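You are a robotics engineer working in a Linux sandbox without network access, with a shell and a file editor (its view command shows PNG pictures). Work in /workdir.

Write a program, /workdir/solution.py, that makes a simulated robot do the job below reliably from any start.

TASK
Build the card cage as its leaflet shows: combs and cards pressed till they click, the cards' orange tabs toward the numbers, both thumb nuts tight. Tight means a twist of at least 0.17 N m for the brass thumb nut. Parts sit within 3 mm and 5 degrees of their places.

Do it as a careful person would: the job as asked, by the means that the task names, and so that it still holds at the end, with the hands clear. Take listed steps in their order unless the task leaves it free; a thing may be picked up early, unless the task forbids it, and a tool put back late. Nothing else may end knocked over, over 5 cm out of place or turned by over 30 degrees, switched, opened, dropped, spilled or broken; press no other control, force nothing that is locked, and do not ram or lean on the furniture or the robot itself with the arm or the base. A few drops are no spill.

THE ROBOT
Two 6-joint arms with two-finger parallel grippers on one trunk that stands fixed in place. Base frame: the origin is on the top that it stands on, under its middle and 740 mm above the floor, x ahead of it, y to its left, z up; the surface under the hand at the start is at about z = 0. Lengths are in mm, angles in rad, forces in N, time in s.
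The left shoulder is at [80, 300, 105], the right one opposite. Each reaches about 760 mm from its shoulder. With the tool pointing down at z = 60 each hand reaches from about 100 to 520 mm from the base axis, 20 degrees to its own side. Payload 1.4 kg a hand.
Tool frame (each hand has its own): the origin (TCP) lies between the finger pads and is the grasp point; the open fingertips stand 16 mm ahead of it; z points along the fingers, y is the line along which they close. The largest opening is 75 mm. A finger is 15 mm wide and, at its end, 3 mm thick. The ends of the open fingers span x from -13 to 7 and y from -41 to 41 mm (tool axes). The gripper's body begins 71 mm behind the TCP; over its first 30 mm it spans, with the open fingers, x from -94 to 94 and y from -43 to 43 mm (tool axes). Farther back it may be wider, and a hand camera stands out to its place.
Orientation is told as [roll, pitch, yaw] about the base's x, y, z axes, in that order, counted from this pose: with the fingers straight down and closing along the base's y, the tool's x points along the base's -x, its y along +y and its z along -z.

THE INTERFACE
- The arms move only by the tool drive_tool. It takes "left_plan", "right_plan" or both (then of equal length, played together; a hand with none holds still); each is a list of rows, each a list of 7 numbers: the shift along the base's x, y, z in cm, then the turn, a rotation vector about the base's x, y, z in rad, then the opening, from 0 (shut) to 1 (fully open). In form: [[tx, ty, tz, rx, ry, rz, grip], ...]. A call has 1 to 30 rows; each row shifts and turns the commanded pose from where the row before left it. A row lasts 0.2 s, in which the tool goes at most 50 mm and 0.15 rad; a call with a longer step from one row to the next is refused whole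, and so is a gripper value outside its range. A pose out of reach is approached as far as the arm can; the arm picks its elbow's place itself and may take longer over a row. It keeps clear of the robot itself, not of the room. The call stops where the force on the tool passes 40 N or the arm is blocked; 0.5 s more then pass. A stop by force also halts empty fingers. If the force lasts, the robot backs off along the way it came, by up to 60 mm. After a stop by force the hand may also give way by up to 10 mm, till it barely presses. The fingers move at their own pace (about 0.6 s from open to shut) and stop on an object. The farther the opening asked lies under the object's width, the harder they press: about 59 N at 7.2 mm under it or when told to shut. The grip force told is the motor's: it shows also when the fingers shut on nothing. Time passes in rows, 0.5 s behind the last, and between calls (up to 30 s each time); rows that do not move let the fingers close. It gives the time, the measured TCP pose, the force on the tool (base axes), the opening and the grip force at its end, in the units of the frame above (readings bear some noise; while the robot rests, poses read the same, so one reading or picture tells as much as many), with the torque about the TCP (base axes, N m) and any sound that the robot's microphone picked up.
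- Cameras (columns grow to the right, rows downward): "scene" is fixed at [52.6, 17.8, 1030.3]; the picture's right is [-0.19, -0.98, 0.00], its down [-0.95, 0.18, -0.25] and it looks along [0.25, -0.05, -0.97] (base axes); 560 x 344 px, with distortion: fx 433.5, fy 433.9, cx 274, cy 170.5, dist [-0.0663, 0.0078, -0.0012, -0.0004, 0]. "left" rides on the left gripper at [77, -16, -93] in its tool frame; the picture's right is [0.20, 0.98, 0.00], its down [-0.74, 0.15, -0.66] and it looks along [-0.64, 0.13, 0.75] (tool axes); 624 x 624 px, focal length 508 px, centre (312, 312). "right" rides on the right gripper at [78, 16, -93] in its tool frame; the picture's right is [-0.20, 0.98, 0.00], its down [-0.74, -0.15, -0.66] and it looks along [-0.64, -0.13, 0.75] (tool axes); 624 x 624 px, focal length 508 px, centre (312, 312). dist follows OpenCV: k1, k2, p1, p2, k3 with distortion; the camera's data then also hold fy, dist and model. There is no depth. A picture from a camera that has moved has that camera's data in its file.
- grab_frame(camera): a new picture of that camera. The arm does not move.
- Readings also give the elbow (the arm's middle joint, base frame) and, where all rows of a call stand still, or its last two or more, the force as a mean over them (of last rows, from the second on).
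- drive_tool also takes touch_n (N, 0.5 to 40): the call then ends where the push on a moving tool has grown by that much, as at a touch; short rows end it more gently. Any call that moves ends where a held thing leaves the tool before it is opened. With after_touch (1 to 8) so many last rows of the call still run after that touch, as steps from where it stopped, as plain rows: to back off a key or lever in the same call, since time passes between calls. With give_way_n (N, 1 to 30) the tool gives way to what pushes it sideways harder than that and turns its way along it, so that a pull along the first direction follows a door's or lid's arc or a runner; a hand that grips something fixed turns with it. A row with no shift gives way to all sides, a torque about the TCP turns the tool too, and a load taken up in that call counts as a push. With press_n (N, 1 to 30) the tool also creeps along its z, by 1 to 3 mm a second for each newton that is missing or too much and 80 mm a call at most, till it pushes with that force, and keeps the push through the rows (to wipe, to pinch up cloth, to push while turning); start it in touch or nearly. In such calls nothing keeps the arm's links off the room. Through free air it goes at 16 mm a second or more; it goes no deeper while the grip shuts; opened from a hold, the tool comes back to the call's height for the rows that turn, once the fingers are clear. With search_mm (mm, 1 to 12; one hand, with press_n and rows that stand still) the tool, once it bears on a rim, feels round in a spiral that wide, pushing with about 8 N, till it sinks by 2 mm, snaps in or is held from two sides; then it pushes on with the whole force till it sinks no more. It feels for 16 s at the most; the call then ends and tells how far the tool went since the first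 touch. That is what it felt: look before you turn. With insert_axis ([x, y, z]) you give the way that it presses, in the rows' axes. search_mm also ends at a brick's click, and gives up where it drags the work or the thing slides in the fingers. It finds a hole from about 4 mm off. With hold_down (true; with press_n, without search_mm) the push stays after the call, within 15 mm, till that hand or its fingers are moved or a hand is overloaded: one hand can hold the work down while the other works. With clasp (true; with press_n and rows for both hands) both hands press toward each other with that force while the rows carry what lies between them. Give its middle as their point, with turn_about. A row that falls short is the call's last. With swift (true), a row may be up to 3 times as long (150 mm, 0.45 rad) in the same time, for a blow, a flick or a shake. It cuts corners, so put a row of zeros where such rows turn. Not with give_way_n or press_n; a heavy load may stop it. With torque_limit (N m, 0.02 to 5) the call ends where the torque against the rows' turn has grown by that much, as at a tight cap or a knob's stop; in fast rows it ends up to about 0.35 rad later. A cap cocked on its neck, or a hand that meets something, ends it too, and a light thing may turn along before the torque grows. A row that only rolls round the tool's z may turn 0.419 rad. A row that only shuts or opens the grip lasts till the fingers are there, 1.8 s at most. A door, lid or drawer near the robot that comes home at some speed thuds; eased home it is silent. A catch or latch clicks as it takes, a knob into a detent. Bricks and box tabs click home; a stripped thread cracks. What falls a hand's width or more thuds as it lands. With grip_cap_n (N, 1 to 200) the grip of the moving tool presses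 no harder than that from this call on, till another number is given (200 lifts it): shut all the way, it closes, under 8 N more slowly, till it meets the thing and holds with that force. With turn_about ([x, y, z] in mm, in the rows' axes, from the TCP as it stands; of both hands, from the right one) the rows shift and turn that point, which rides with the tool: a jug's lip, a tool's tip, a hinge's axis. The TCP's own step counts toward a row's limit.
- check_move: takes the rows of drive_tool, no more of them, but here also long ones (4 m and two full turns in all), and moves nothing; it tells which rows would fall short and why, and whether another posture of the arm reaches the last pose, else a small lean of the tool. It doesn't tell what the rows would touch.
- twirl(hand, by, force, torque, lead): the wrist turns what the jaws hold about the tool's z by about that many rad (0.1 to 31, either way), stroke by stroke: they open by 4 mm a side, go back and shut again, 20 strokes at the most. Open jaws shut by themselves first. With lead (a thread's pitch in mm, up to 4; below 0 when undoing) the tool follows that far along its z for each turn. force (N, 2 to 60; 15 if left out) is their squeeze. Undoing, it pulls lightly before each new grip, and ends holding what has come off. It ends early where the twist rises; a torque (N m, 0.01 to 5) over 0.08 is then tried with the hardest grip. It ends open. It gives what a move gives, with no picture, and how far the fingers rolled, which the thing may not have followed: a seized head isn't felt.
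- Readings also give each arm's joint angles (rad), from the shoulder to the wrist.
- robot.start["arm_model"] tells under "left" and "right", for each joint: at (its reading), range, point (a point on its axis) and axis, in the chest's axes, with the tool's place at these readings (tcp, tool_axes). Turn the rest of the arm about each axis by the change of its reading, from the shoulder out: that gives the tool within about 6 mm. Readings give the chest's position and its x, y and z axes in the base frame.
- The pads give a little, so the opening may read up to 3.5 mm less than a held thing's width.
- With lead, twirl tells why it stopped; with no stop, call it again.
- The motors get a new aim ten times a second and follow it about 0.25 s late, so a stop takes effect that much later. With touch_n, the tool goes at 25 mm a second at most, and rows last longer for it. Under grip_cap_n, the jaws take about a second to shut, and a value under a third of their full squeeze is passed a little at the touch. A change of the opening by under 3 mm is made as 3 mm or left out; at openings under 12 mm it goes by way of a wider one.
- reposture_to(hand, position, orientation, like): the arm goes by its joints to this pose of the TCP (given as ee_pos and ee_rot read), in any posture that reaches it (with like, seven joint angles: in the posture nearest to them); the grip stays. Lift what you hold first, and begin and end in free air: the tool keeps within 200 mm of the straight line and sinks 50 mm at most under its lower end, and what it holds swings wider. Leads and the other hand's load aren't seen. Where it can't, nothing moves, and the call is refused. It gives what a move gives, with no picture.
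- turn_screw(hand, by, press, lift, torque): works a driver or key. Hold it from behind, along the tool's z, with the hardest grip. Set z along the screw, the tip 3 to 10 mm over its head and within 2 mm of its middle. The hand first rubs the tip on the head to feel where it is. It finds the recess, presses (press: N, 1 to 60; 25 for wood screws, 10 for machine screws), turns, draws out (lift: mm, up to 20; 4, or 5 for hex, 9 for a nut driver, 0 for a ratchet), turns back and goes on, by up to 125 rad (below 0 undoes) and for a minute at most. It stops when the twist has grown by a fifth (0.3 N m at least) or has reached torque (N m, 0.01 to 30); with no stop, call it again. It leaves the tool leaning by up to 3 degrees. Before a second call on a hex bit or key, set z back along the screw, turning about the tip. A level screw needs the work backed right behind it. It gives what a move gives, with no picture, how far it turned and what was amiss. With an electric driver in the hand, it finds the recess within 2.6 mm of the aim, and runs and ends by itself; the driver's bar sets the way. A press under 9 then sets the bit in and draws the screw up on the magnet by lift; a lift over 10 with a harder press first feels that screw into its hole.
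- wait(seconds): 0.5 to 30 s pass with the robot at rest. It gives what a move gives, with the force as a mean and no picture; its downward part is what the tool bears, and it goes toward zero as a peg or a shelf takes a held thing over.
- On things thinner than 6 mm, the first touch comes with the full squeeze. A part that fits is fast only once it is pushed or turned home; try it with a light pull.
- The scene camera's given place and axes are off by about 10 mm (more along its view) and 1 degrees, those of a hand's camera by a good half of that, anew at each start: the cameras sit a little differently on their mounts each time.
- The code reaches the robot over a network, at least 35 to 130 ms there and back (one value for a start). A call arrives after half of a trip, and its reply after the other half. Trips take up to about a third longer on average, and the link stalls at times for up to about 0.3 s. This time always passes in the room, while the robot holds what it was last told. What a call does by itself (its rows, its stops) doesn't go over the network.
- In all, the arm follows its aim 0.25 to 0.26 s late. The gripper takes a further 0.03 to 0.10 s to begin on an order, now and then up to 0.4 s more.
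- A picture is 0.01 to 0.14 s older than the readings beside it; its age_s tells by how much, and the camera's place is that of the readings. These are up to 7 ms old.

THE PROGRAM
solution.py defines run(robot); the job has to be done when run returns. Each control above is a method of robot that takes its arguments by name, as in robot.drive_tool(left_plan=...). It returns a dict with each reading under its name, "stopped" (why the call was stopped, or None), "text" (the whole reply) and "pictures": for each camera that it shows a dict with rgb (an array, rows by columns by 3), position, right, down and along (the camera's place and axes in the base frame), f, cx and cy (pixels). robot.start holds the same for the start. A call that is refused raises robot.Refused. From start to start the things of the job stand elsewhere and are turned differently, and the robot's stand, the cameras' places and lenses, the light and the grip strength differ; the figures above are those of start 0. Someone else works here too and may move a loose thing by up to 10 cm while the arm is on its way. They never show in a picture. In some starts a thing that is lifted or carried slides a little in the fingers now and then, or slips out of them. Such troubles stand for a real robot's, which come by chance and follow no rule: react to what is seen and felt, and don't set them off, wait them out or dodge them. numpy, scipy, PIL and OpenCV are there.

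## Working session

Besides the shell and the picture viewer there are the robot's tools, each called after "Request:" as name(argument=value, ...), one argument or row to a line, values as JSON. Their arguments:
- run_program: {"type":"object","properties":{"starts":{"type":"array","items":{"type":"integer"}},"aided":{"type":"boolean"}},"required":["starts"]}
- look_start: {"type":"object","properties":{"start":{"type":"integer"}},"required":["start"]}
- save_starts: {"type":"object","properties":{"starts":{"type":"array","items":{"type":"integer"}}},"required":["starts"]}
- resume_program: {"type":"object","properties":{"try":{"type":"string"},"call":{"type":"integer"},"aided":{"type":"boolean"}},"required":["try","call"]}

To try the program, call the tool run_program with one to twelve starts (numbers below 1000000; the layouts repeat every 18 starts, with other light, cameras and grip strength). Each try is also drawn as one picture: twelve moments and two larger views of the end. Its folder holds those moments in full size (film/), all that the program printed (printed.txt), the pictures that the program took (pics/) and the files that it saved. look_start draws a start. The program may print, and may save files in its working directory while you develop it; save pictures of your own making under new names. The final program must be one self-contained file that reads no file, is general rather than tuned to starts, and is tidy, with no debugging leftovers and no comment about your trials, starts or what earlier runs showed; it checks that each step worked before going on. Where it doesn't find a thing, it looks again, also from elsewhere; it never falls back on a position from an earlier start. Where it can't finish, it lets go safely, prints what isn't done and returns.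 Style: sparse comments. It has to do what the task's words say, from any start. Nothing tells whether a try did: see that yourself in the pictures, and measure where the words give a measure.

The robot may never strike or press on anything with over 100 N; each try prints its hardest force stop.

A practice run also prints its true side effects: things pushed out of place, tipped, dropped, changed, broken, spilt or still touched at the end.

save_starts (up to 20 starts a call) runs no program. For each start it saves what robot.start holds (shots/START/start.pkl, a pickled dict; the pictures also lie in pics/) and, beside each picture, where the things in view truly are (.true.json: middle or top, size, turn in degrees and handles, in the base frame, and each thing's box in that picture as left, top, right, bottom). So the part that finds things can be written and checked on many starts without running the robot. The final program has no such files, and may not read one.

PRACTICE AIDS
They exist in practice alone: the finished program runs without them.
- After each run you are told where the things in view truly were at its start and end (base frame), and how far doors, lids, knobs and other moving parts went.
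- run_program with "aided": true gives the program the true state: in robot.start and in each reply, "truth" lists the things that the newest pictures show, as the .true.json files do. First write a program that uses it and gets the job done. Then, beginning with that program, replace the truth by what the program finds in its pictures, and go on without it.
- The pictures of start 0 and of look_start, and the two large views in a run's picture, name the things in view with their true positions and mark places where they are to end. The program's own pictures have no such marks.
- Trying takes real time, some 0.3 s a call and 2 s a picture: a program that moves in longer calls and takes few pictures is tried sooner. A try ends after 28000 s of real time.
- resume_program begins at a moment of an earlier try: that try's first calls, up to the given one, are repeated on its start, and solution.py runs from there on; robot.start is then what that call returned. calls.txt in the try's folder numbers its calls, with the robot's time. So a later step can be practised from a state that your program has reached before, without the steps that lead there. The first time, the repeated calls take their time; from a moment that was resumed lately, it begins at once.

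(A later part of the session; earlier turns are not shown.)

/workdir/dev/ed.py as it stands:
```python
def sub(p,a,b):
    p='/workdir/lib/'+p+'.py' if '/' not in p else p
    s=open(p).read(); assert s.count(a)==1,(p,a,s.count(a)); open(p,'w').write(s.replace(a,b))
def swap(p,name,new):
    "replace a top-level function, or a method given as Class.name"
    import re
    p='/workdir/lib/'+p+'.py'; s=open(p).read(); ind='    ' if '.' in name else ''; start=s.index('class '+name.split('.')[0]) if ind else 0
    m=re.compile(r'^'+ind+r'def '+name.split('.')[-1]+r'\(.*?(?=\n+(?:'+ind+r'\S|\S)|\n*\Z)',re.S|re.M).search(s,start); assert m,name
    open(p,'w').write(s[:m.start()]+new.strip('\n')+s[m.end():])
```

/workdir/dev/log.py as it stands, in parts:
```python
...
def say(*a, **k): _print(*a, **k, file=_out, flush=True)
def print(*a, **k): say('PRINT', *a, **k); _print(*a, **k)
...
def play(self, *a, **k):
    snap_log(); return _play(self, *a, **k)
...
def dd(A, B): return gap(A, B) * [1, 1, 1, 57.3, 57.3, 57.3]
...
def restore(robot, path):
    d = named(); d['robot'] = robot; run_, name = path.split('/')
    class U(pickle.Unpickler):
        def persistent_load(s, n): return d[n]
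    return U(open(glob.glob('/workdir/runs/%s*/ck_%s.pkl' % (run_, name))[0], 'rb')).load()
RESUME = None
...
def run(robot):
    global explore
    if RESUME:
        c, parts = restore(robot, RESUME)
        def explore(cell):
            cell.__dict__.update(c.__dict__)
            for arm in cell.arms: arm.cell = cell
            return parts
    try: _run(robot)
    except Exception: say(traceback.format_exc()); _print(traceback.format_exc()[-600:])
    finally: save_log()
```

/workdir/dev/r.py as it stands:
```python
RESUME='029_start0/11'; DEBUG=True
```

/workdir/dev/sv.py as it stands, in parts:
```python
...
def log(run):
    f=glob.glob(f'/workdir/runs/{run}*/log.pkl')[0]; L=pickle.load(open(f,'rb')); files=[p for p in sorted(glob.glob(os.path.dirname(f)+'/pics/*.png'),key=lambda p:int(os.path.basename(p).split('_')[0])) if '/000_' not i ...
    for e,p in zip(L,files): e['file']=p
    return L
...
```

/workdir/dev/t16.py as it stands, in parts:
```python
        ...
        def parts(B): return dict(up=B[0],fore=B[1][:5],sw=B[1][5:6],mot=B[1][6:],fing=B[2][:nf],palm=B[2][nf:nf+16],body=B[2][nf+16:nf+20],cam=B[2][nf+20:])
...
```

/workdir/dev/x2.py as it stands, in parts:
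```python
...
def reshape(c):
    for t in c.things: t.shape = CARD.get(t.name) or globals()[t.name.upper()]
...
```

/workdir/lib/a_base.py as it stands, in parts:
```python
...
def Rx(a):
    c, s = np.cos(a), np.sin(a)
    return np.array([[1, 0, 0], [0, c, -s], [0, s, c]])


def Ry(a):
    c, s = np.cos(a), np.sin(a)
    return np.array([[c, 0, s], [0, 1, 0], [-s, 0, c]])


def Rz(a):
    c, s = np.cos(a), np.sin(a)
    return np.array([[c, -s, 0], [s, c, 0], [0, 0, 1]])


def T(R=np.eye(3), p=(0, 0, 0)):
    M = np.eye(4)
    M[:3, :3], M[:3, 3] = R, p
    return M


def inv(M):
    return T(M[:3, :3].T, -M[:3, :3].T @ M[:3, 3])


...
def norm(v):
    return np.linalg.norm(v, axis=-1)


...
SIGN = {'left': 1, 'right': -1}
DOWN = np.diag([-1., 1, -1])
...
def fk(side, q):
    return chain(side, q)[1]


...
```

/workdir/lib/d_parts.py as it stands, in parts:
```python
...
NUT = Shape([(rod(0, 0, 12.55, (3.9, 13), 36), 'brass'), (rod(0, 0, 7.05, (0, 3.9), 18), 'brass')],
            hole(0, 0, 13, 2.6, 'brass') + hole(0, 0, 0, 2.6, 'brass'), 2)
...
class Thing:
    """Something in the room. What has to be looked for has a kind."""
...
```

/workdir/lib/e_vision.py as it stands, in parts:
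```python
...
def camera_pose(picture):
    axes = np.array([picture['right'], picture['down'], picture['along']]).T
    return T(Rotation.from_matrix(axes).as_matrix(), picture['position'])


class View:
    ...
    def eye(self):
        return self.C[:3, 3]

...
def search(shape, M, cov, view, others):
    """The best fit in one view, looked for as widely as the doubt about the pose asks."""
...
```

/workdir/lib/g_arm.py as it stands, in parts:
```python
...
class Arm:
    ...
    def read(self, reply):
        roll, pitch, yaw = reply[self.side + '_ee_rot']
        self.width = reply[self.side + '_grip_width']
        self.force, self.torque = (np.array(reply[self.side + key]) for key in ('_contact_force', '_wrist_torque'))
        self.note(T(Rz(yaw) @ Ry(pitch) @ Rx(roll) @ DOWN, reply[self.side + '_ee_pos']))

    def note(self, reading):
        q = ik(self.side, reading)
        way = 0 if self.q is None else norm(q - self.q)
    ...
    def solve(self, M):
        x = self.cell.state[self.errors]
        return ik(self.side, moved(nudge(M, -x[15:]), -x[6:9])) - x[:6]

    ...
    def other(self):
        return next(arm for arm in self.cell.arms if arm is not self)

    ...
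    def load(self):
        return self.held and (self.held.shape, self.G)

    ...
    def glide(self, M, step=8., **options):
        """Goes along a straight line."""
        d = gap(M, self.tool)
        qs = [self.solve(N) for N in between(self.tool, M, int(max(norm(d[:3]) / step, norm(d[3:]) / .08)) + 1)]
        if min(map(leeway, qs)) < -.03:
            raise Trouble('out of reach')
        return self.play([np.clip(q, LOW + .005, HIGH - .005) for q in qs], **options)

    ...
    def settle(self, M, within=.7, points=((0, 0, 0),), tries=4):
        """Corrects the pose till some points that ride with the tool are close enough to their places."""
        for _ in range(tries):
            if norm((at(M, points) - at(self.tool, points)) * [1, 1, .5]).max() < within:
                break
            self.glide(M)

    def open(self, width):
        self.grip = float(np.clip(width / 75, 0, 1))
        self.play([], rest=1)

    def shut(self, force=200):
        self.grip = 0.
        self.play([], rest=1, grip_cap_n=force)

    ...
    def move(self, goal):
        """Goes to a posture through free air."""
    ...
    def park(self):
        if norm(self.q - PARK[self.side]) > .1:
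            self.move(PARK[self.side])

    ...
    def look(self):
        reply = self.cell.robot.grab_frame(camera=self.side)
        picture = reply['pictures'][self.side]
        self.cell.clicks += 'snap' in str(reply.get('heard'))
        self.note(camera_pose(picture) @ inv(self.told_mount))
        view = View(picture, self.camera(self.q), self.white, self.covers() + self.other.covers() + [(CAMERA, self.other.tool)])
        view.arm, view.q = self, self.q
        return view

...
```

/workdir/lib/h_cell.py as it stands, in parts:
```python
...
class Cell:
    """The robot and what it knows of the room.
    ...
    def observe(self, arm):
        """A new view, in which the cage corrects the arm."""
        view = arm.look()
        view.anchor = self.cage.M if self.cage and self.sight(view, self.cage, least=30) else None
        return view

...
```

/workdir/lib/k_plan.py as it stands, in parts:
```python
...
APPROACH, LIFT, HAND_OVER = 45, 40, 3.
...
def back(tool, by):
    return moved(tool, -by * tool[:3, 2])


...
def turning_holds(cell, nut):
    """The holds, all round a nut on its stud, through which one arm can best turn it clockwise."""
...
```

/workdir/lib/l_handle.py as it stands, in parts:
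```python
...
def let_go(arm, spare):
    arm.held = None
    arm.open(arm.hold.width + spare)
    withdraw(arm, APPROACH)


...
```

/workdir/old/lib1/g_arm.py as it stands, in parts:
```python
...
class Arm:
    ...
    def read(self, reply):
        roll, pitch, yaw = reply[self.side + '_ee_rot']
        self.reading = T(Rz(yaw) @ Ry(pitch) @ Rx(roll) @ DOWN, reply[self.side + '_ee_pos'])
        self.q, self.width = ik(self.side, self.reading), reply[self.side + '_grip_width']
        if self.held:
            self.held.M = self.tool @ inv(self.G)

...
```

Request:
resume_program(
  try="029_start0",
  call=736,
  aided=true,
)

```text
start 0: the program ran to its end; ended at 945 s after 0 calls; force stops 1, the hardest at 46 N; side effects: none; picture: runs/030_start0/film.png
truly, at the start (base frame, mm): spacer pillar middle [303.0, -270.0, 38.0], turned -90.0 degrees; spacer pillar middle [303.0, -325.0, 38.0], turned -90.0 degrees; locking bar middle [217.0, -104.0, 13.0], turned -90.0 degrees; guide comb middle [302.0, -95.0, 18.0], turned -85.0 degrees; guide comb middle [262.0, -112.0, 18.0], turned -90.0 degrees; power card middle [418.0, -391.0, 37.0], turned -90.0 degrees; processor card middle [418.0, 79.0, 37.0], turned -90.0 degrees; memory card middle [418.0, 169.0, 37.0], turned -90.0 degrees; memory card middle [418.0, -301.0, 37.0], turned -90.0 degrees; video card middle [288.0, 89.0, 37.0], turned -90.0 degrees; sound card middle [418.0, 124.0, 37.0], turned -90.0 degrees; port card middle [418.0, -346.0, 37.0], turned -90.0 degrees; brass thumb nut middle [240.0, -363.0, 7.0], turned 34.0 degrees; brass thumb nut middle [137.0, -63.0, 7.0], turned 86.0 degrees; scrap tray middle [398.0, 315.0, 11.0], turned -90.0 degrees; cooling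 fan middle [374.0, 530.0, 62.0], turned -90.0 degrees
truly, at the end (base frame, mm): spacer pillar middle [418.0, -234.0, 46.0], turned -73.0 degrees; locking bar middle [418.0, -110.0, 84.0], turned -90.0 degrees; guide comb middle [377.0, -110.0, 30.0], turned -90.0 degrees; guide comb middle [459.0, -110.0, 30.0], turned -90.0 degrees; power card middle [418.0, -27.0, 49.0], turned -90.0 degrees; processor card middle [418.0, -54.0, 49.0], turned -90.0 degrees; memory card middle [418.0, -82.0, 49.0], turned -90.0 degrees; memory card middle [418.0, -111.0, 49.0], turned -90.0 degrees; video card middle [418.0, -139.0, 49.0], turned -90.0 degrees; sound card middle [418.0, -167.0, 49.0], turned -90.0 degrees; port card middle [418.0, -195.0, 49.0], turned -90.0 degrees; brass thumb nut middle [137.0, -63.0, 7.0], turned 86.0 degrees; leaflet middle [583.0, -101.0, 133.0], turned -93.0 degrees; scrap tray middle [398.0, 315.0, 11.0], turned -90.0 degrees
ast):
  File "solution.py", line 1969, in run
    try: _run(robot)
         ~~~~^^^^^^^
  File "solution.py", line 1842, in run
    cell, parts = Cell(robot), []
                  ~~~~^^^^^^^
  File "solution.py", line 918, in __init__
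    self.arms = [Arm(self, side, 12 + 21 * k) for k, side in enumerate(SIGN)]
                 ~~~^^^^^^^^^^^^^^^^^^^^^^^^^
  File "solution.py", line 677, in __init__
    self.told_mount = inv(self.reading) @ camera_pose(cell.robot.start['pictures'][side])
                                                      ~~~~~~~~~~~~~~~~~~~~~~~~~~~~^^^^^^
KeyError: 'left'
```

```bash
cd /workdir; python3 - <<'E'
exec(open('/workdir/dev/ed.py').read())
sub('/workdir/dev/log.py',"""        c, parts = restore(robot, RESUME)
        def explore(cell):
            cell.__dict__.update(c.__dict__)
            for arm in cell.arms: arm.cell = cell
            return parts
""","""        c, parts = restore(robot, RESUME)
        def init(cell, robot):
            cell.__dict__.update(c.__dict__)
            for arm in cell.arms: arm.cell = cell
            for thing in cell.things + parts:
                for k, v in vars(Thing('', NUT)).items(): vars(thing).setdefault(k, v)
        Cell.__init__ = init
        def explore(cell): return parts
""")
E
./mk dev/log.py dev/r.py
```

```text
(no output)
```

Request:
resume_program(
  try="029_start0",
  call=736,
  aided=true,
)

```text
start 0: the program ran to its end; ended at 1513 s after 324 calls; force stops 0; side effects: none; picture: runs/031_start0/film.png
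truly, at the start (base frame, mm): spacer pillar middle [303.0, -270.0, 38.0], turned -90.0 degrees; spacer pillar middle [303.0, -325.0, 38.0], turned -90.0 degrees; locking bar middle [217.0, -104.0, 13.0], turned -90.0 degrees; guide comb middle [302.0, -95.0, 18.0], turned -85.0 degrees; guide comb middle [262.0, -112.0, 18.0], turned -90.0 degrees; power card middle [418.0, -391.0, 37.0], turned -90.0 degrees; processor card middle [418.0, 79.0, 37.0], turned -90.0 degrees; memory card middle [418.0, 169.0, 37.0], turned -90.0 degrees; memory card middle [418.0, -301.0, 37.0], turned -90.0 degrees; video card middle [288.0, 89.0, 37.0], turned -90.0 degrees; sound card middle [418.0, 124.0, 37.0], turned -90.0 degrees; port card middle [418.0, -346.0, 37.0], turned -90.0 degrees; brass thumb nut middle [240.0, -363.0, 7.0], turned 34.0 degrees; brass thumb nut middle [137.0, -63.0, 7.0], turned 86.0 degrees; scrap tray middle [398.0, 315.0, 11.0], turned -90.0 degrees; cooling fan middle [374.0, 530.0, 62.0], turned -90.0 degrees
truly, at the end (base frame, mm): spacer pillar middle [418.0, 14.0, 46.0], turned -74.0 degrees; spacer pillar middle [418.0, -234.0, 46.0], turned -73.0 degrees; locking bar middle [418.0, -110.0, 84.0], turned -90.0 degrees; guide comb middle [377.0, -110.0, 30.0], turned -90.0 degrees; guide comb middle [459.0, -110.0, 30.0], turned -90.0 degrees; power card middle [418.0, -27.0, 49.0], turned -90.0 degrees; processor card middle [418.0, -54.0, 49.0], turned -90.0 degrees; memory card middle [418.0, -82.0, 49.0], turned -90.0 degrees; memory card middle [418.0, -111.0, 49.0], turned -90.0 degrees; video card middle [418.0, -139.0, 49.0], turned -90.0 degrees; sound card middle [418.0, -167.0, 49.0], turned -90.0 degrees; port card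 middle [418.0, -195.0, 49.0], turned -90.0 degrees; brass thumb nut middle [418.0, -234.0, 95.0], turned 60.0 degrees; brass thumb nut middle [418.0, 14.0, 95.0], turned 125.0 degrees; scrap tray middle [398.0, 315.0, 11.0], turned -90.0 degrees; cooling fan middle [374.0, 530.0, 62.0], turned -90.0 degrees
```

```bash
cd /workdir; cat > dev/lg <<'E'
#!/bin/bash
# lg RUN [from-regex] [to-regex]
sed -n "/${2:-.}/,/${3:-^ZZZ}/p" /workdir/runs/$1/dev.txt | sed 's/stopped in row \([0-9]*\).*asked;[^]]*\]/touch \1/' | grep -v "^> reach_for\|^< reach_for\|^> fit\|^< fit\|^> recover" | cut -c1-${W:-160}
E
chmod +x dev/lg; grep "look gap" runs/031_start0/dev.txt | head -16 | cut -c1-200; dev/lg 031_start0 | grep -v "look gap" | head -150
```

```text
    look gap left [-1.53 -0.41  0.62  0.03 -0.1  -0.07] ['stopped', 'text', 'taken']
    look gap left [-1.22 -0.57  0.59  0.03 -0.15  0.02] 
    look gap left [-1.15 -0.59  0.86  0.   -0.13  0.09] 
    look gap right [ 1.1  -0.06 -0.03  0.02  0.01  0.02] 
    look gap left [-0.69 -0.9   0.5   0.06  0.02  0.01] 
    look gap right [ 1.06 -0.17  0.02 -0.01 -0.05 -0.04] 
    look gap left [-0.72 -0.92  0.55  0.07 -0.04  0.01] 
    look gap right [ 1.07 -0.13  0.06 -0.04 -0.04  0.02] 
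    look gap left [-0.53 -0.6   0.56  0.05 -0.12 -0.06] 
    look gap right [ 1.04 -0.13 -0.05 -0.04 -0.03  0.03] 
    look gap left [-0.74 -0.95  0.53 -0.01 -0.05  0.01] 
    look gap left [0.79 0.68 0.83 0.03 0.05 0.01] 
    look gap left [0.71 0.38 0.31 0.09 0.05 0.05] 
    look gap left [0.5  0.28 0.39 0.02 0.05 0.06] 
    look gap left [0.73 0.22 0.64 0.05 0.1  0.  ] 
    look gap left [ 0.86  0.42  0.64 -0.01  0.04 -0.08] 
CHECKPOINT -1 call 736 time 945.1
real time 0 cpu 0
> take [736] t=945 real=2 nut [148. -61.   7.] l 0.3 G[-1  5 20] z[ 0.1 -0.3 -0.9] sp24
  pic 0 [740] left nut 54/54 [ 1.3 -6.6 -0.9  0.6  0.2 -0. ]  
  pic 1 [743] left nut 54/54 [-1.7 -0.9  0.4 -0.1 -0.1  0.1]  
      truth brass thumb nut [137.0, -62.0, 7.0] 86.0 0
  pic 2 [750] left nut 34/34 [ 0.6  1.4  0.8 -0.  -0.2  0.2]  
< take widths [23.0, 32.0] [146.4 -66.5  44.9]
      truth brass thumb nut [135.0, -62.0, 44.0] 86.0 0
> insert [750] t=965 real=17 left 
  pic 3 [753] right nut 12/12 [-2.2  2.3  2.6 -1.1 -1.2  0. ]  err [-0.5  1.6 28.3 -1.2 -1.3  0.4]
  pic 4 [754] left nut 33/33 [ 0.1 -0.7 -0.8  1.9  2.6 -0. ] cage err [-1.5 -0.6 28.6  0.7  1.3  0.5]
  pic 5 [759] right nut 13/13 [ 0.1  0.3  0.6  0.1 -0.1  0. ]  err [ 0.3 -0.  14.  -0.2 -0.2 -0.2]
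  pic 6 [760] left nut 32/32 [ 0.4 -0.3 -0.4 -0.1 -0.3 -0. ] cage err [ 0.2 -1.  14.2 -0.2 -0.6 -0.1]
> enter [760] t=976 real=33  
   [761] left drive_tool ["touch 7 [-0.8  0.  -0.1]
  pic 7 [762] right nut None  err [ 1.3  1.7  3.3 -0.  -0.3  0.3]
  pic 8 [763] left nut 29/33 [ 0.2 -0.1 -0.3  0.2  0.4  0. ] cage err [ 0.3 -0.2  3.9  0.2 -0.   0.2]
< enter widths [23.0, 32.0] [429.8  15.7  98.4]
      truth brass thumb nut [418.0, 14.0, 100.0] 117.0 0
    push 7 F [-2.1  2.5  6.2] T [-0.25  0.06 -0.01] [ 0.  -0.2  1.8  0.4  0.5  0.1]
    push 3 F [ 1.5 -1.   7.9] T [-0.07  0.01 -0.01] [-0.2 -0.   2.1  0.3  0.6  0.1]
    push 3 F [ 2.6 -1.2  1.7] T [0.01 0.03 0.  ] [0.3 0.4 3.4 0.1 0.6 0.2]
  pic 9 [770] right nut 53/58 [ 0.7  0.8 -0.3 -0.3  0.  -0. ]  err [ 0.8  1.1  3.2 -0.2  0.6  0.2]
  pic 10 [771] left nut 52/54 [-0.1 -1.7 -0.   0.1  0.2  0. ] cage err [ 0.6 -0.5  3.3 -0.2  0.8  0.2]
< insert widths [37.0, 32.0] [430.3  15.5  97.9]
      truth brass thumb nut [418.0, 14.0, 100.0] 116.0 0
> tighten [771] t=988 real=48 nut [430.  16.  98.] 
  pic 12 [777] left nut 48/58 [ 1.5  2.1  0.6 -0.1  0.1  0. ]  err [ 0.3  0.4  3.7 -0.1  0.1 -0. ]
  stroke 0 [ 0.03 -0.14  0.04] [-3.6  1.6 -0.1] 24.0 [   1.75    2.06   -0.65    0.14    0.16 -119.27] [0.   0.   3.73]
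      truth brass thumb nut [418.0, 14.0, 99.0] -1.0 0
  stroke 1 [0.01 0.04 0.04] [-3.   0.9 -1.1] 23.5 [   0.97    0.67   -1.38    0.62    0.18 -119.17] [0.   0.   3.73]
      truth brass thumb nut [418.0, 14.0, 99.0] -112.0 0
  stroke 2 [-0.03 -0.07 -0.01] [-1.8  0.6 -0.8] 23.5 [   1.78    1.78   -0.72    1.04    0.12 -119.52] [0.   0.   3.73]
      truth brass thumb nut [418.0, 14.0, 99.0] 128.0 0
  pic 13 [796] left nut 50/56 [ 0.8  0.6 -1.6 -0.   0.1  0. ]  err [ 0.1  0.1  2.6 -0.   0.1  0. ]
  stroke 3 [-0.02  0.08  0.06] [-1.9  1.5  0.5] 23.5 [  -0.71   -1.56   -1.63    0.87   -0.5  -119.93] [0.   0.   2.63]
      truth brass thumb nut [418.0, 14.0, 99.0] 8.0 0
  stroke 4 [0.03 0.11 0.04] [-2.2  1.   0.3] 23.5 [   1.34    1.22   -1.06   -0.2    -0.57 -119.2 ] [0.   0.   2.63]
      truth brass thumb nut [418.0, 14.0, 98.0] -111.0 0
  stroke 5 [ 0.02 -0.07  0.04] [-3.7  1.2 -0.1] 23.8 [   0.95    0.85   -0.91    0.15    0.06 -119.37] [0.   0.   2.63]
      truth brass thumb nut [418.0, 14.0, 98.0] 129.0 0
  pic 14 [812] left nut 52/57 [ 0.9  0.8 -1.2 -0.1  0.1  0. ]  err [ 0.2  0.1  1.8 -0.   0.1  0. ]
  stroke 6 [0.08 0.11 0.02] [ 0.7 -0.8  0.7] 23.5 [   1.83    1.45   -1.2     0.03   -0.88 -119.67] [0.  0.  1.8]
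      truth brass thumb nut [418.0, 14.0, 98.0] 9.0 0
  stroke 7 [0.03 0.1  0.06] [-1.5  1.6  0.2] 23.8 [   1.39    0.95   -1.34    1.06   -0.46 -119.64] [0.  0.  1.8]
      truth brass thumb nut [418.0, 14.0, 97.0] -111.0 0
  stroke 8 [ 0.06 -0.08  0.06] [-2.9  0.5  0.1] 23.5 [   1.42    1.87   -0.9    -0.37    0.62 -119.74] [0.  0.  1.8]
      truth brass thumb nut [418.0, 14.0, 97.0] 129.0 0
  pic 15 [830] left nut 51/57 [ 1.   0.7 -1.4 -0.   0.1  0. ]  err [ 0.2  0.1  0.8 -0.   0.1  0. ]
  stroke 9 [-0.06 -0.08  0.05] [-2.8  1.9  0.4] 23.5 [   1.49    1.03   -1.39   -0.05    0.41 -119.64] [0.   0.   0.84]
      truth brass thumb nut [418.0, 14.0, 97.0] 9.0 0
  stroke 10 [ 0.01 -0.08  0.06] [-2.3  1.8  1.1] 23.5 [   1.22    1.13   -1.09    1.15   -0.63 -119.5 ] [0.   0.   0.84]
      truth brass thumb nut [418.0, 14.0, 97.0] -111.0 0
  stroke 11 [0.05 0.09 0.03] [-2.   0.7 -0.6] 23.5 [   1.24    1.19   -1.01    0.87   -0.49 -119.3 ] [0.   0.   0.84]
      truth brass thumb nut [418.0, 14.0, 96.0] 129.0 0
  pic 16 [846] left nut 47/57 [ 0.8  0.5 -1.2 -0.   0.1  0. ]  err [ 0.1  0.1  0.  -0.   0.1  0. ]
  stroke 12 [ 0.04 -0.01  0.06] [-1.9  1.6 -0.1] 23.8 [   1.41    1.22   -1.25    0.26    0.52 -119.21] [0.   0.   0.03]
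      truth brass thumb nut [418.0, 14.0, 96.0] 9.0 0
  stroke 13 [0.06 0.   0.07] [-2.9  0.3 -0.7] 23.5 [   0.46    0.29   -0.98    0.37    0.07 -119.4 ] [0.   0.   0.03]
      truth brass thumb nut [418.0, 14.0, 96.0] -110.0 0
  stroke 14 [-0.07 -0.07  0.09] [-2.4  0.4  0.3] 23.5 [   0.8     0.49   -0.9     1.04   -1.06 -119.71] [0.   0.   0.03]
      truth brass thumb nut [418.0, 14.0, 96.0] 129.0 0
  pic 17 [861] left nut 47/54 [ 0.7  0.6 -1.1 -0.   0.1  0. ]  err [ 0.1  0.1 -0.7 -0.   0.1  0. ]
  stroke 15 [0.   0.03 0.05] [-2.8  1.2  0. ] 23.5 [   0.84    1.05   -1.5    -0.05   -0.18 -119.42] [0. 0. 0.]
      truth brass thumb nut [418.0, 14.0, 95.0] 9.0 0
  stroke 16 [ 0.03 -0.08  0.04] [-3.   1.3  0.2] 23.8 [   1.72    2.11   -1.12    0.19   -0.45 -119.43] [0. 0. 0.]
      truth brass thumb nut [418.0, 14.0, 95.0] -111.0 0
   [876] left drive_tool ['touch 17 [ 3.2 -0.5  3.5]
  stroke 17 [ 0.04  0.18 -0.06] [ 3.2 -0.5  3.5] 23.5 [   0.55    0.24   -0.78    0.02   -0.42 -110.75] [0. 0. 0.]
      truth brass thumb nut [418.0, 14.0, 95.0] 138.0 0
  pic 18 [879] left nut 45/54 [ 0.7  0.4 -1.8 -0.   0.1  0. ]  err [ 0.1  0.1 -1.2 -0.   0.1  0. ]
   tight 0.015 [0.15 0.08 0.06] [ 2.7 -2.7 -0.3] [ 0.09 -0.01 -0.03 -0.07 -0.09 -0.17]
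   tight 0.03 [-0.01  0.    0.08] [0.6 0.  0.1] [ 0.47  0.68  0.04 -0.09 -0.17 -0.54]
   tight 0.045 [-0.15 -0.04  0.12] [ 0.8 -0.7  0.4] [ 0.77  1.08  0.09 -0.04 -0.03 -0.95]
   tight 0.06 [-0.03 -0.01  0.09] [-0.5 -0.2 -0.1] [ 0.6   0.61 -0.08 -0.17 -0.22 -2.14]
   tight 0.075 [-0.16 -0.03  0.16] [ 2.  -1.   1.2] [ 0.35  0.44 -0.09 -0.16 -0.22 -2.83]
   tight 0.09 [-0.15 -0.06  0.15] [ 1.3 -1.2  0.4] [ 0.43  0.42 -0.13 -0.11 -0.09 -3.18]
   tight 0.105 [-0.17 -0.1   0.18] [ 1.  -0.8  0.4] [ 0.46  0.52 -0.13 -0.11 -0.04 -4.15]
   tight 0.12 [-0.05  0.    0.15] [ 2.  -1.4 -0.2] [ 0.5   0.36 -0.15 -0.1  -0.36 -5.53]
   tight 0.135 [-0.1  -0.06  0.24] [ 2.2 -1.4 -0.4] [ 0.58  0.55 -0.18 -0.04 -0.22 -5.87]
   tight 0.15 [-0.11 -0.04  0.21] [ 1.4 -1.1 -0.8] [ 0.35  0.2  -0.03 -0.09 -0.38 -6.9 ]
   tight 0.16499999999999998 [-0.14 -0.07  0.16] [ 1.9 -1.1 -0.6] [ 0.4   0.23  0.01 -0.05 -0.49 -7.65]
   tight 0.18 [-0.17 -0.05  0.07] [ 0.7  0.1 -0.7] [ 0.52  0.25  0.02  0.06 -0.48 -8.56]
   tight 0.195 [-0.22 -0.07  0.21] [ 2.  -1.2 -0.5] [ 0.7   0.47 -0.09  0.03 -0.38 -9.25]
   tight 0.21 [-0.09 -0.06  0.2 ] [ 1.4 -2.3  0. ] [  0.61   0.36  -0.06   0.04  -0.39 -10.17]
   tight 0.22499999999999998 [-0.19 -0.07  0.23] [ 0.3 -0.8 -0.3] [  0.79   0.56  -0.06   0.02  -0.29 -10.98]
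   tight 0.24 [-0.14 -0.04  0.2 ] [ 2.  -1.9 -0.6] [  0.6    0.37   0.15   0.03  -0.3  -11.66]
   tight 0.255 [0.03 0.02 0.31] [ 1.4 -2.1  0. ] [  0.78   0.59  -0.05   0.    -0.19 -12.35]
< tighten widths [36.5, 32.0] [429.6  16.   94.6]
      truth brass thumb nut [418.0, 14.0, 95.0] 125.0 0
CHECKPOINT 12 call 902 time 1231.4
real time 273 cpu 6
> take [902] t=1231 real=273 nut [ 255. -367.    5.] r 0.4 G[-5 -1 20] z[ 0.3  0.1 -0.9] sp24
  pic 19 [906] right nut 53/54 [ 2.2  2.3 -1.2 -0.4  0.9 -0. ]  
  pic 20 [910] right nut 53/54 [-0.3  0.1  0.5 -0.3  0.2 -0. ]  
      truth brass thumb nut [240.0, -363.0, 7.0] 34.0 0
  pic 21 [916] right nut 34/34 [ 0.9  0.2  0.9 -0.3  0.1  0. ] cage 
< take widths [36.5, 23.2] [ 257.9 -365.    46. ]
      truth brass thumb nut [241.0, -364.0, 46.0] 33.0 0
> insert [916] t=1247 real=286 right 
  pic 22 [919] left nut None cage err [-1.1 -1.  23.4 -0.5  0.1 -0.4]
  pic 23 [920] right nut 35/35 [-0.8 -0.6  0.6  0.2 -0.   0. ] cage err [-1.6 -1.2 24.7 -0.3  0.1 -0.4]
  pic 24 [923] left nut None cage err [-0.1 -0.1 12.5  0.1  0.1 -0. ]
  pic 25 [924] right nut 33/34 [-0.1 -0.   0.1  0.2 -0.1 -0. ] cage err [-0.1 -0.1 13.1  0.2  0.1  0.1]
> enter [924] t=1260 real=304  
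   [925] right drive_tool ["touch 6 [-2.6 -0.6 -1.3]
  pic 26 [926] left nut None cage err [ 1.   2.   3.1  0.4 -0.5  0.3]
  pic 27 [927] right nut 33/34 [ 0.   0.1 -0.1 -0.2  0.1 -0. ] cage err [ 1.5  1.   3.3  0.2 -0.4  0.2]
< enter widths [36.5, 23.2] [ 433.8 -231.    97.9]
      truth brass thumb nut [418.0, -234.0, 100.0] 65.0 0
    push 7 F [ 2.  -0.3 11.3] T [ 0.09 -0.04  0.02] [ 0.4  0.7  2.   0.2 -0.2  0.1]
    push 3 F [-1.4 -0.6  0.1] T [ 0.01 -0.03 -0.01] [ 1.1  0.7  3.1  0.2 -0.2  0.1]
  pic 28 [933] left nut 46/54 [-0.8 -2.   0.6  0.1  0.1  0. ] cage err [ 0.3 -1.2  3.7  0.3 -0.   0.1]
  pic 29 [934] right nut 52/54 [-0.2  1.2  0.1 -0.2  0.3  0. ] cage err [ 0.1 -0.3  4.1  0.1  0.2  0.1]
< insert widths [36.5, 37.2] [ 432.4 -232.3   98.7]
      truth brass thumb nut [418.0, -234.0, 100.0] 64.0 0
> tighten [934] t=1270 real=318 nut [ 432. -232.   99.] 
  pic 31 [940] right nut 51/54 [ 0.3  0.4 -0.9 -0.1  0.1  0. ] cage err [ 0.2  0.3  3.4 -0.1  0.1 -0. ]
  stroke 0 [-0.02 -0.03  0.06] [-3.  -1.6  0.8] 24.0 [  -0.42   -0.77   -1.03   -0.68    0.47 -119.61] [0.   0.   3.38]
      truth brass thumb nut [418.0, -234.0, 99.0] -56.0 0
  stroke 1 [-0.07  0.09  0.06] [ 3.1 -0.8  0.9] 24.0 [   0.24   -1.38    0.22    0.31   -1.07 -119.04] [0.   0.   3.38]
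      truth brass thumb nut [418.0, -234.0, 99.0] -176.0 0
  stroke 2 [-0.02  0.05  0.08] [-0.6 -0.6 -0.5] 24.2 [   0.71   -0.05   -0.26    1.41   -0.19 -119.18] [0.   0.   3.38]
      truth brass thumb nut [418.0, -234.0, 99.0] 66.0 0
  pic 32 [957] right nut 52/54 [ 0.7  0.2 -0.7 -0.1  0.1  0. ] cage err [ 0.4  0.1  2.8 -0.1  0.1 -0. ]
  stroke 3 [ 0.07 -0.04  0.04] [ 0.  -0.4 -0.3] 24.0 [   0.21    0.49   -1.1     0.38    0.42 -119.32] [0.   0.   2.77]
      truth brass thumb nut [418.0, -234.0, 99.0] -53.0 0
  stroke 4 [-0.05  0.03  0.03] [-0.9 -1.2  2.7] 24.0 [   0.22   -0.82   -0.46    0.14   -0.06 -119.01] [0.   0.   2.77]
      truth brass thumb nut [418.0, -234.0, 98.0] -172.0 0
  stroke 5 [0.   0.04 0.05] [-2.2 -1.1 -0.4] 24.2 [   0.3    -0.96   -0.3     0.13   -0.39 -119.53] [0.   0.   2.77]
      truth brass thumb nut [418.0, -234.0, 98.0] 70.0 0
  pic 33 [973] right nut 52/54 [ 0.6  0.3 -0.9 -0.1  0.1  0. ] cage err [ 0.4  0.2  2.  -0.   0.1  0. ]
  stroke 6 [ 0.09 -0.06  0.03] [-2.6 -1.5  0.3] 24.0 [   0.44   -1.32   -1.28    0.9     0.09 -119.32] [0.   0.   2.03]
      truth brass thumb nut [418.0, -234.0, 98.0] -48.0 0
  stroke 7 [ 0.   -0.07  0.  ] [ 0.6 -0.7 -0.2] 23.8 [   0.52   -1.99   -0.56    1.07   -1.49 -119.58] [0.   0.   2.03]
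      truth brass thumb nut [418.0, -234.0, 97.0] -165.0 0
  stroke 8 [ 0.04 -0.03  0.02] [-1.9 -1.   0. ] 23.8 [   0.22    1.06   -0.48   -0.28    0.44 -119.22] [0.   0.   2.03]
      truth brass thumb nut [418.0, -234.0, 97.0] 78.0 0
  pic 34 [987] right nut 51/54 [ 0.6  0.2 -0.9 -0.1  0.1  0. ] cage err [ 0.4  0.1  1.3 -0.1  0.1 -0. ]
  stroke 9 [ 0.07 -0.12  0.  ] [-1.8 -1.1  0.5] 23.5 [   0.8    -1.23   -0.9    -0.38   -0.09 -119.4 ] [0.   0.   1.26]
      truth brass thumb nut [418.0, -234.0, 97.0] -40.0 0
  stroke 10 [-0.04  0.01  0.04] [-1.3 -1.1 -0.8] 23.5 [   0.36   -1.02   -0.49    1.63   -1.22 -119.4 ] [0.   0.   1.26]
      truth brass thumb nut [418.0, -234.0, 97.0] -159.0 0
  stroke 11 [0.07 0.03 0.08] [-0.6 -0.2  0.4] 23.5 [   0.12   -1.29    0.04   -0.51   -0.78 -119.58] [0.   0.   1.26]
      truth brass thumb nut [418.0, -234.0, 96.0] 82.0 0
  pic 35 [1001] right nut 51/54 [ 0.6  0.3 -0.9 -0.1  0.1  0. ] cage err [ 0.4  0.2  0.4 -0.   0.   0. ]
  stroke 12 [ 0.02 -0.07  0.03] [-2.6 -1.6 -0.3] 23.5 [   0.57   -1.16   -0.95   -0.11    0.87 -119.45] [0.   0.   0.45]
      truth brass thumb nut [418.0, -234.0, 96.0] -37.0 0
  stroke 13 [0.   0.08 0.01] [0.2 0.3 0.2] 23.8 [   0.73   -0.96   -0.32    0.94    0.12 -119.36] [0.   0.   0.45]
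```

```bash
cd /workdir; dev/lg 031_start0 | grep -v "look gap" | tail -42 | cut -c1-110; tail -2 runs/031_start0/calls.txt; cat > dev/t22.py <<'E'
exec(open('/workdir/dev/sv.py').read())
import re
L=pickle.load(open('/workdir/runs/031_start0/log.pkl','rb'))
G=[np.array(re.search(r'\[([^\]]*)\]',l).group(1).split(),float) for l in open('/workdir/runs/031_start0/dev.txt') if 'look gap' in l]
for s in SIGN:
    for e,g in zip(L,G):
        if e['side']==s: print(s[0],fk(s,e['q'])[:3,:3].T@g[:3],g[:3],end=' |')
    print()
print([t for t in L[-1]['truth'] if 'brass' in t['name']]); print({k:v for k,v in L[-1]['pic'].items()})
E
python3 dev/t22.py | tr '|' '\n' | awk 'NR%2==0' | cut -c1-900
```

```text
  stroke 10 [-0.04  0.01  0.04] [-1.3 -1.1 -0.8] 23.5 [   0.36   -1.02   -0.49    1.63   -1.22 -119.4 ] [0.   
      truth brass thumb nut [418.0, -234.0, 97.0] -159.0 0
  stroke 11 [0.07 0.03 0.08] [-0.6 -0.2  0.4] 23.5 [   0.12   -1.29    0.04   -0.51   -0.78 -119.58] [0.   0. 
      truth brass thumb nut [418.0, -234.0, 96.0] 82.0 0
  pic 35 [1001] right nut 51/54 [ 0.6  0.3 -0.9 -0.1  0.1  0. ] cage err [ 0.4  0.2  0.4 -0.   0.   0. ]
  stroke 12 [ 0.02 -0.07  0.03] [-2.6 -1.6 -0.3] 23.5 [   0.57   -1.16   -0.95   -0.11    0.87 -119.45] [0.   
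      truth brass thumb nut [418.0, -234.0, 96.0] -37.0 0
  stroke 13 [0.   0.08 0.01] [0.2 0.3 0.2] 23.8 [   0.73   -0.96   -0.32    0.94    0.12 -119.36] [0.   0.   0
      truth brass thumb nut [418.0, -234.0, 96.0] -156.0 0
  stroke 14 [ 0.   -0.04  0.03] [-2.1 -1.3  0.2] 23.5 [   0.12   -0.15   -0.08    1.43   -0.37 -119.47] [0.   
      truth brass thumb nut [418.0, -234.0, 96.0] 84.0 0
  pic 36 [1016] right nut 52/54 [ 0.6  0.3 -0.9 -0.1  0.1  0. ] cage err [ 0.4  0.1 -0.3 -0.1  0.1  0. ]
  stroke 15 [ 0.12 -0.1   0.04] [-2.2 -1.  -0.5] 23.5 [   0.43   -1.77   -0.8    -0.78    0.24 -119.56] [0. 0.
      truth brass thumb nut [418.0, -234.0, 95.0] -36.0 0
  stroke 16 [0.07 0.03 0.01] [ 0.3 -1.9  0.2] 23.5 [   0.38   -1.3    -0.43   -0.23    0.29 -119.56] [0. 0. 0.
      truth brass thumb nut [418.0, -234.0, 95.0] -156.0 0
  stroke 17 [0.   0.11 0.02] [-1.7 -1.7  0. ] 23.5 [   0.57   -1.35   -0.28    0.62   -1.09 -119.47] [0. 0. 0.
      truth brass thumb nut [418.0, -234.0, 95.0] 85.0 0
  pic 37 [1036] right nut 52/54 [ 0.5  0.2 -1.2 -0.   0.1  0. ] cage err [ 0.3  0.1 -1.  -0.   0.   0. ]
   [1038] right drive_tool ['touch 5 [-1.3 -0.7 -0.4]
  stroke 18 [ 0.03  0.1  -0.04] [-1.3 -0.7 -0.4] 23.5 [ -0.31   0.01  -0.62   0.52  -0.3  -13.95] [0. 0. 0.]
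      truth brass thumb nut [418.0, -234.0, 95.0] 69.0 0
   tight 0.015 [0.04 0.12 0.03] [1.8 0.6 4.9] [-0.05  0.17  0.01 -0.08 -0.08 -0.16]
   tight 0.03 [0.04 0.03 0.16] [1.4 1.2 3.7] [-0.04  0.69 -0.02 -0.02 -0.27 -0.5 ]
   tight 0.045 [-0.07 -0.16  0.13] [-2.1 -0.1  2.1] [ 0.03  0.49 -0.15  0.03 -0.17 -0.58]
   tight 0.06 [-0.03 -0.07  0.12] [ 2.  -0.3  4.7] [ 0.06  0.36 -0.12  0.09 -0.47 -1.82]
   tight 0.075 [-0.06 -0.08  0.16] [-1.2 -0.6  0.4] [ 0.05  1.03 -0.15 -0.07 -0.34 -2.27]
   tight 0.09 [-0.01 -0.12  0.23] [-0.3 -1.2  2.5] [ 0.08  0.91 -0.17 -0.05 -0.22 -2.92]
   tight 0.105 [-0.04 -0.14  0.19] [ 1.1 -1.3  3.6] [-0.03  0.9  -0.12  0.04 -0.24 -3.78]
   tight 0.12 [-0.08 -0.17  0.18] [-0.6 -0.6  2. ] [ 0.1   0.68 -0.13  0.07 -0.12 -4.49]
   tight 0.135 [-0.08 -0.17  0.21] [-0.1 -0.8  2.7] [ 0.14  0.65 -0.16  0.08 -0.23 -5.62]
   tight 0.15 [-0.07 -0.17  0.24] [-0.8 -0.5  0.8] [ 0.16  1.1  -0.09 -0.13 -0.11 -6.32]
   tight 0.16499999999999998 [-0.02 -0.07  0.24] [ 0.2 -0.5  1.7] [ 0.34  0.81 -0.06  0.1  -0.38 -7.18]
   tight 0.18 [-0.03 -0.1   0.21] [1.9 0.1 3.6] [ 0.23  0.58 -0.13  0.14 -0.38 -8.1 ]
   tight 0.195 [-0.02 -0.1   0.28] [ 0.2 -0.3  3.5] [ 0.17  0.51 -0.34 -0.02 -0.29 -9.02]
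   tight 0.21 [-0.1  -0.17  0.22] [ 1.4 -0.6  3.7] [ 0.04  0.6  -0.3  -0.01 -0.34 -9.62]
   tight 0.22499999999999998 [0.14 0.18 0.33] [ 2.9 -1.4  2.2] [  0.07   0.49  -0.2    0.07  -0.24 -10.27]
< tighten widths [36.5, 36.5] [ 432.3 -232.    94.6]
      truth brass thumb nut [418.0, -234.0, 95.0] 60.0 0
CHECKPOINT 13 call 1059 time 1509.9
real time 529 cpu 11
real time 530 cpu 11
1059 1509.9 s drive_tool
1060 1512.7 s drive_tool
l [-0.47 -1.31 -0.48] [-1.22 -0.57  0.59] 
l [-0.32 -1.12 -0.42] [-0.69 -0.9   0.5 ] 
l [-0.26 -0.79 -0.51] [-0.53 -0.6   0.56] 
l [-1.25  0.37 -0.27] [0.79 0.68 0.83] 
l [-0.68  0.09 -0.07] [0.5  0.28 0.39] 
l [-1.14  0.1  -0.11] [0.86 0.42 0.64] 
l [-1.07  0.16  0.04] [0.85 0.48 0.47] 
l [-0.92 -1.44 -0.63] [-1.52  0.72 -0.71] 
l [-0.85 -1.38 -0.67] [-1.46  0.73 -0.62] 

r [-0.04 -1.07  0.09] [ 1.06 -0.17  0.02] 
r [-0.03 -1.03  0.17] [ 1.04 -0.13 -0.05] 
r [ 0.25 -0.23 -0.29] [-0.26 -0.31  0.19] 
r [ 0.21 -0.52  0.06] [ 0.24 -0.49 -0.14] 
r [ 0.09 -0.3  -0.2 ] [ 0.11 -0.32  0.15] 
r [-0.24 -1.04  0.08] [ 1.06 -0.15 -0.04] 
r [ 0.09 -0.67 -0.07] [ 0.58 -0.36  0.01] 
r [-0.15 -1.15 -0.43] [ 1.08 -0.45  0.41] 
r [-0.19 -0.58  0.22] [ 0.62  0.01 -0.17] 

{'position': array([ 364.5, -331.4,  170.5]), 'right': array([-0.83,  0.55,  0.1 ]), 'down': array([0.36, 0.38, 0.85]), 'along': array([ 0.43,  0.74, -0.51]), 'f': 507.8, 'cx': 312.0, 'cy': 312.0, 'age_s': 0.042, 'rgb': None}
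```

```bash
cd /workdir; cat >> dev/t22.py <<'E'
print('FIT')
for s in SIGN:
    E=[(fk(s,e['q']),g[:3],e) for e,g in zip(L,G) if e['side']==s]
    for name,f in (('base+tool',lambda M:np.c_[np.eye(3),M[:3,:3]]),('+rot',lambda M:np.c_[np.eye(3),M[:3,:3],np.cross(np.eye(3),M[:3,3]).T/300]),):
        A=np.vstack([f(M) for M,g,e in E]); b=np.concatenate([g for M,g,e in E]); x=np.linalg.lstsq(A,b,rcond=1e-3)[0]; print(s,name,x,(A@x-b).std().round(2),b.std().round(2))
    print(norm((A@x-b).reshape(-1,3)))
print([t for t in L[-1]['truth'] if 'brass' in t['name']])
E
python3 dev/t22.py | sed -n '/FIT/,$p'
```

```text
FIT
left base+tool [-0.74  0.81  0.7  -1.05 -0.96  0.59] 0.14 0.77
left +rot [-0.82  0.82  0.88 -1.09 -0.93  0.55 -0.21  0.21 -0.08] 0.13 0.77
[0.17 0.24 0.36 0.24 0.26 0.19 0.33 0.37 0.29 0.32 0.13 0.15 0.22 0.22 0.22 0.12 0.06 0.06 0.1 ]
right base+tool [ 0.2   0.58  0.66  0.79 -0.91  0.44] 0.18 0.5
right +rot [-0.15  0.25  1.89  1.12 -0.85  0.85  0.28  0.4   0.41] 0.18 0.5
[0.1  0.03 0.04 0.08 0.26 0.2  0.18 0.15 0.29 0.36 0.42 0.29 0.6  0.23 0.39 0.61 0.19 0.36 0.19]
[{'name': 'brass thumb nut', 'centre': [418.0, -234.0, 95.0], 'size': [25.0, 25.0, 13.0], 'yaw': 85.0, 'tilt': 0, 'foot_top_z': [88.0, 101.0]}, {'name': 'brass thumb nut', 'centre': [418.0, 14.0, 95.0], 'size': [25.0, 25.0, 13.0], 'yaw': 125.0, 'tilt': 0, 'foot_top_z': [88.0, 101.0]}]
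```

```bash
cd /workdir; python3 - <<'E'
exec(open('/workdir/dev/ed.py').read())
sub('g_arm',"""        self.note(camera_pose(picture) @ inv(self.told_mount))
""","")
sub('g_arm',"""        self.note(T(Rz(yaw) @ Ry(pitch) @ Rx(roll) @ DOWN, reply[self.side + '_ee_pos']))

    def note(self, reading):
""","""        reading = T(Rz(yaw) @ Ry(pitch) @ Rx(roll) @ DOWN, reply[self.side + '_ee_pos'])
""")
E
cat > dev/x6.py <<'E'
RESUME='031_start0/13'
def build(cell, parts):
    nuts = sorted(parts[-2:], key=lambda n: n.M[1, 3])
    def yaw(arm, nut):
        cell.observe(arm); return [t['yaw'] for t in cell.truth if 'brass' in t['name'] and norm(nut.centre - t['centre']) < 40]
    for n, nut in enumerate(nuts):
        holds = turning_holds(cell, nut); arm = holds[0].arm; arm.hold = holds[0]; G = holds[1].G
        arm.other.park(); arm.open(37); arm.move(arm.solve(back(nut.M @ G, APPROACH))); cell.observe(arm)
        arm.glide(back(nut.M @ G, 18)); arm.settle(nut.M @ G, .7); say('NUT', n, arm.side, yaw(arm, nut))
        if n == 0:
            for limit in (.12, .17, .2, .25, .25, .3, .3, .35, .4, .5, .6, .8):
                arm.settle(nut.M @ G, .7); arm.shut(200); start = arm.tool @ inv(G); t0 = arm.torque
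                r = arm.play([arm.solve(start @ T(Rz(-.02 * k)) @ G) for k in range(1, 30)], torque_limit=limit)
                say('limit', limit, bool(r['stopped']), r.get('heard'), t0, arm.torque, arm.force, dd(arm.tool @ inv(G), start)); arm.open(35); say('    yaw', yaw(arm, nut))
        else:
            arm.shut(200); start = arm.tool @ inv(G)
            for k in range(50):
                r = arm.play([arm.solve(arm.tool @ inv(G) @ T(Rz(-.03)) @ G)], rest=2)
                say('step', k, r.get('heard'), arm.torque, arm.force, dd(arm.tool @ inv(G), start)[[0, 1, 5]], yaw(arm, nut) if k % 5 == 0 else '')
                if r['stopped'] or norm(arm.force) > 25: break
        let_go(arm, 12)
E
LIMIT=900 ./mk dev/log.py dev/x6.py
```

```text
(no output)
```

Request:
resume_program(
  try="031_start0",
  call=1059,
  aided=true,
)

```text
start 0: the program ran to its end; ended at 1670 s after 140 calls; force stops 0; side effects: none; picture: runs/032_start0/film.png
truly, at the start (base frame, mm): spacer pillar middle [303.0, -270.0, 38.0], turned -90.0 degrees; spacer pillar middle [303.0, -325.0, 38.0], turned -90.0 degrees; locking bar middle [217.0, -104.0, 13.0], turned -90.0 degrees; guide comb middle [302.0, -95.0, 18.0], turned -85.0 degrees; guide comb middle [262.0, -112.0, 18.0], turned -90.0 degrees; power card middle [418.0, -391.0, 37.0], turned -90.0 degrees; processor card middle [418.0, 79.0, 37.0], turned -90.0 degrees; memory card middle [418.0, 169.0, 37.0], turned -90.0 degrees; memory card middle [418.0, -301.0, 37.0], turned -90.0 degrees; video card middle [288.0, 89.0, 37.0], turned -90.0 degrees; sound card middle [418.0, 124.0, 37.0], turned -90.0 degrees; port card middle [418.0, -346.0, 37.0], turned -90.0 degrees; brass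 thumb nut middle [240.0, -363.0, 7.0], turned 34.0 degrees; brass thumb nut middle [137.0, -63.0, 7.0], turned 86.0 degrees; scrap tray middle [398.0, 315.0, 11.0], turned -90.0 degrees; cooling fan middle [374.0, 530.0, 62.0], turned -90.0 degrees
truly, at the end (base frame, mm): spacer pillar middle [418.0, 14.0, 46.0], turned -74.0 degrees; spacer pillar middle [418.0, -234.0, 46.0], turned -73.0 degrees; locking bar middle [418.0, -110.0, 84.0], turned -90.0 degrees; guide comb middle [377.0, -110.0, 30.0], turned -90.0 degrees; guide comb middle [459.0, -110.0, 30.0], turned -90.0 degrees; power card middle [418.0, -27.0, 49.0], turned -90.0 degrees; processor card middle [418.0, -54.0, 49.0], turned -90.0 degrees; memory card middle [418.0, -82.0, 49.0], turned -90.0 degrees; memory card middle [418.0, -111.0, 49.0], turned -90.0 degrees; video card middle [418.0, -139.0, 49.0], turned -90.0 degrees; sound card middle [418.0, -167.0, 49.0], turned -90.0 degrees; port card middle [418.0, -195.0, 49.0], turned -90.0 degrees; brass thumb nut middle [418.0, -234.0, 95.0], turned 29.0 degrees; brass thumb nut middle [418.0, 14.0, 95.0], turned 93.0 degrees; scrap tray middle [398.0, 315.0, 11.0], turned -90.0 degrees; cooling fan middle [374.0, 530.0, 62.0], turned -90.0 degrees
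```

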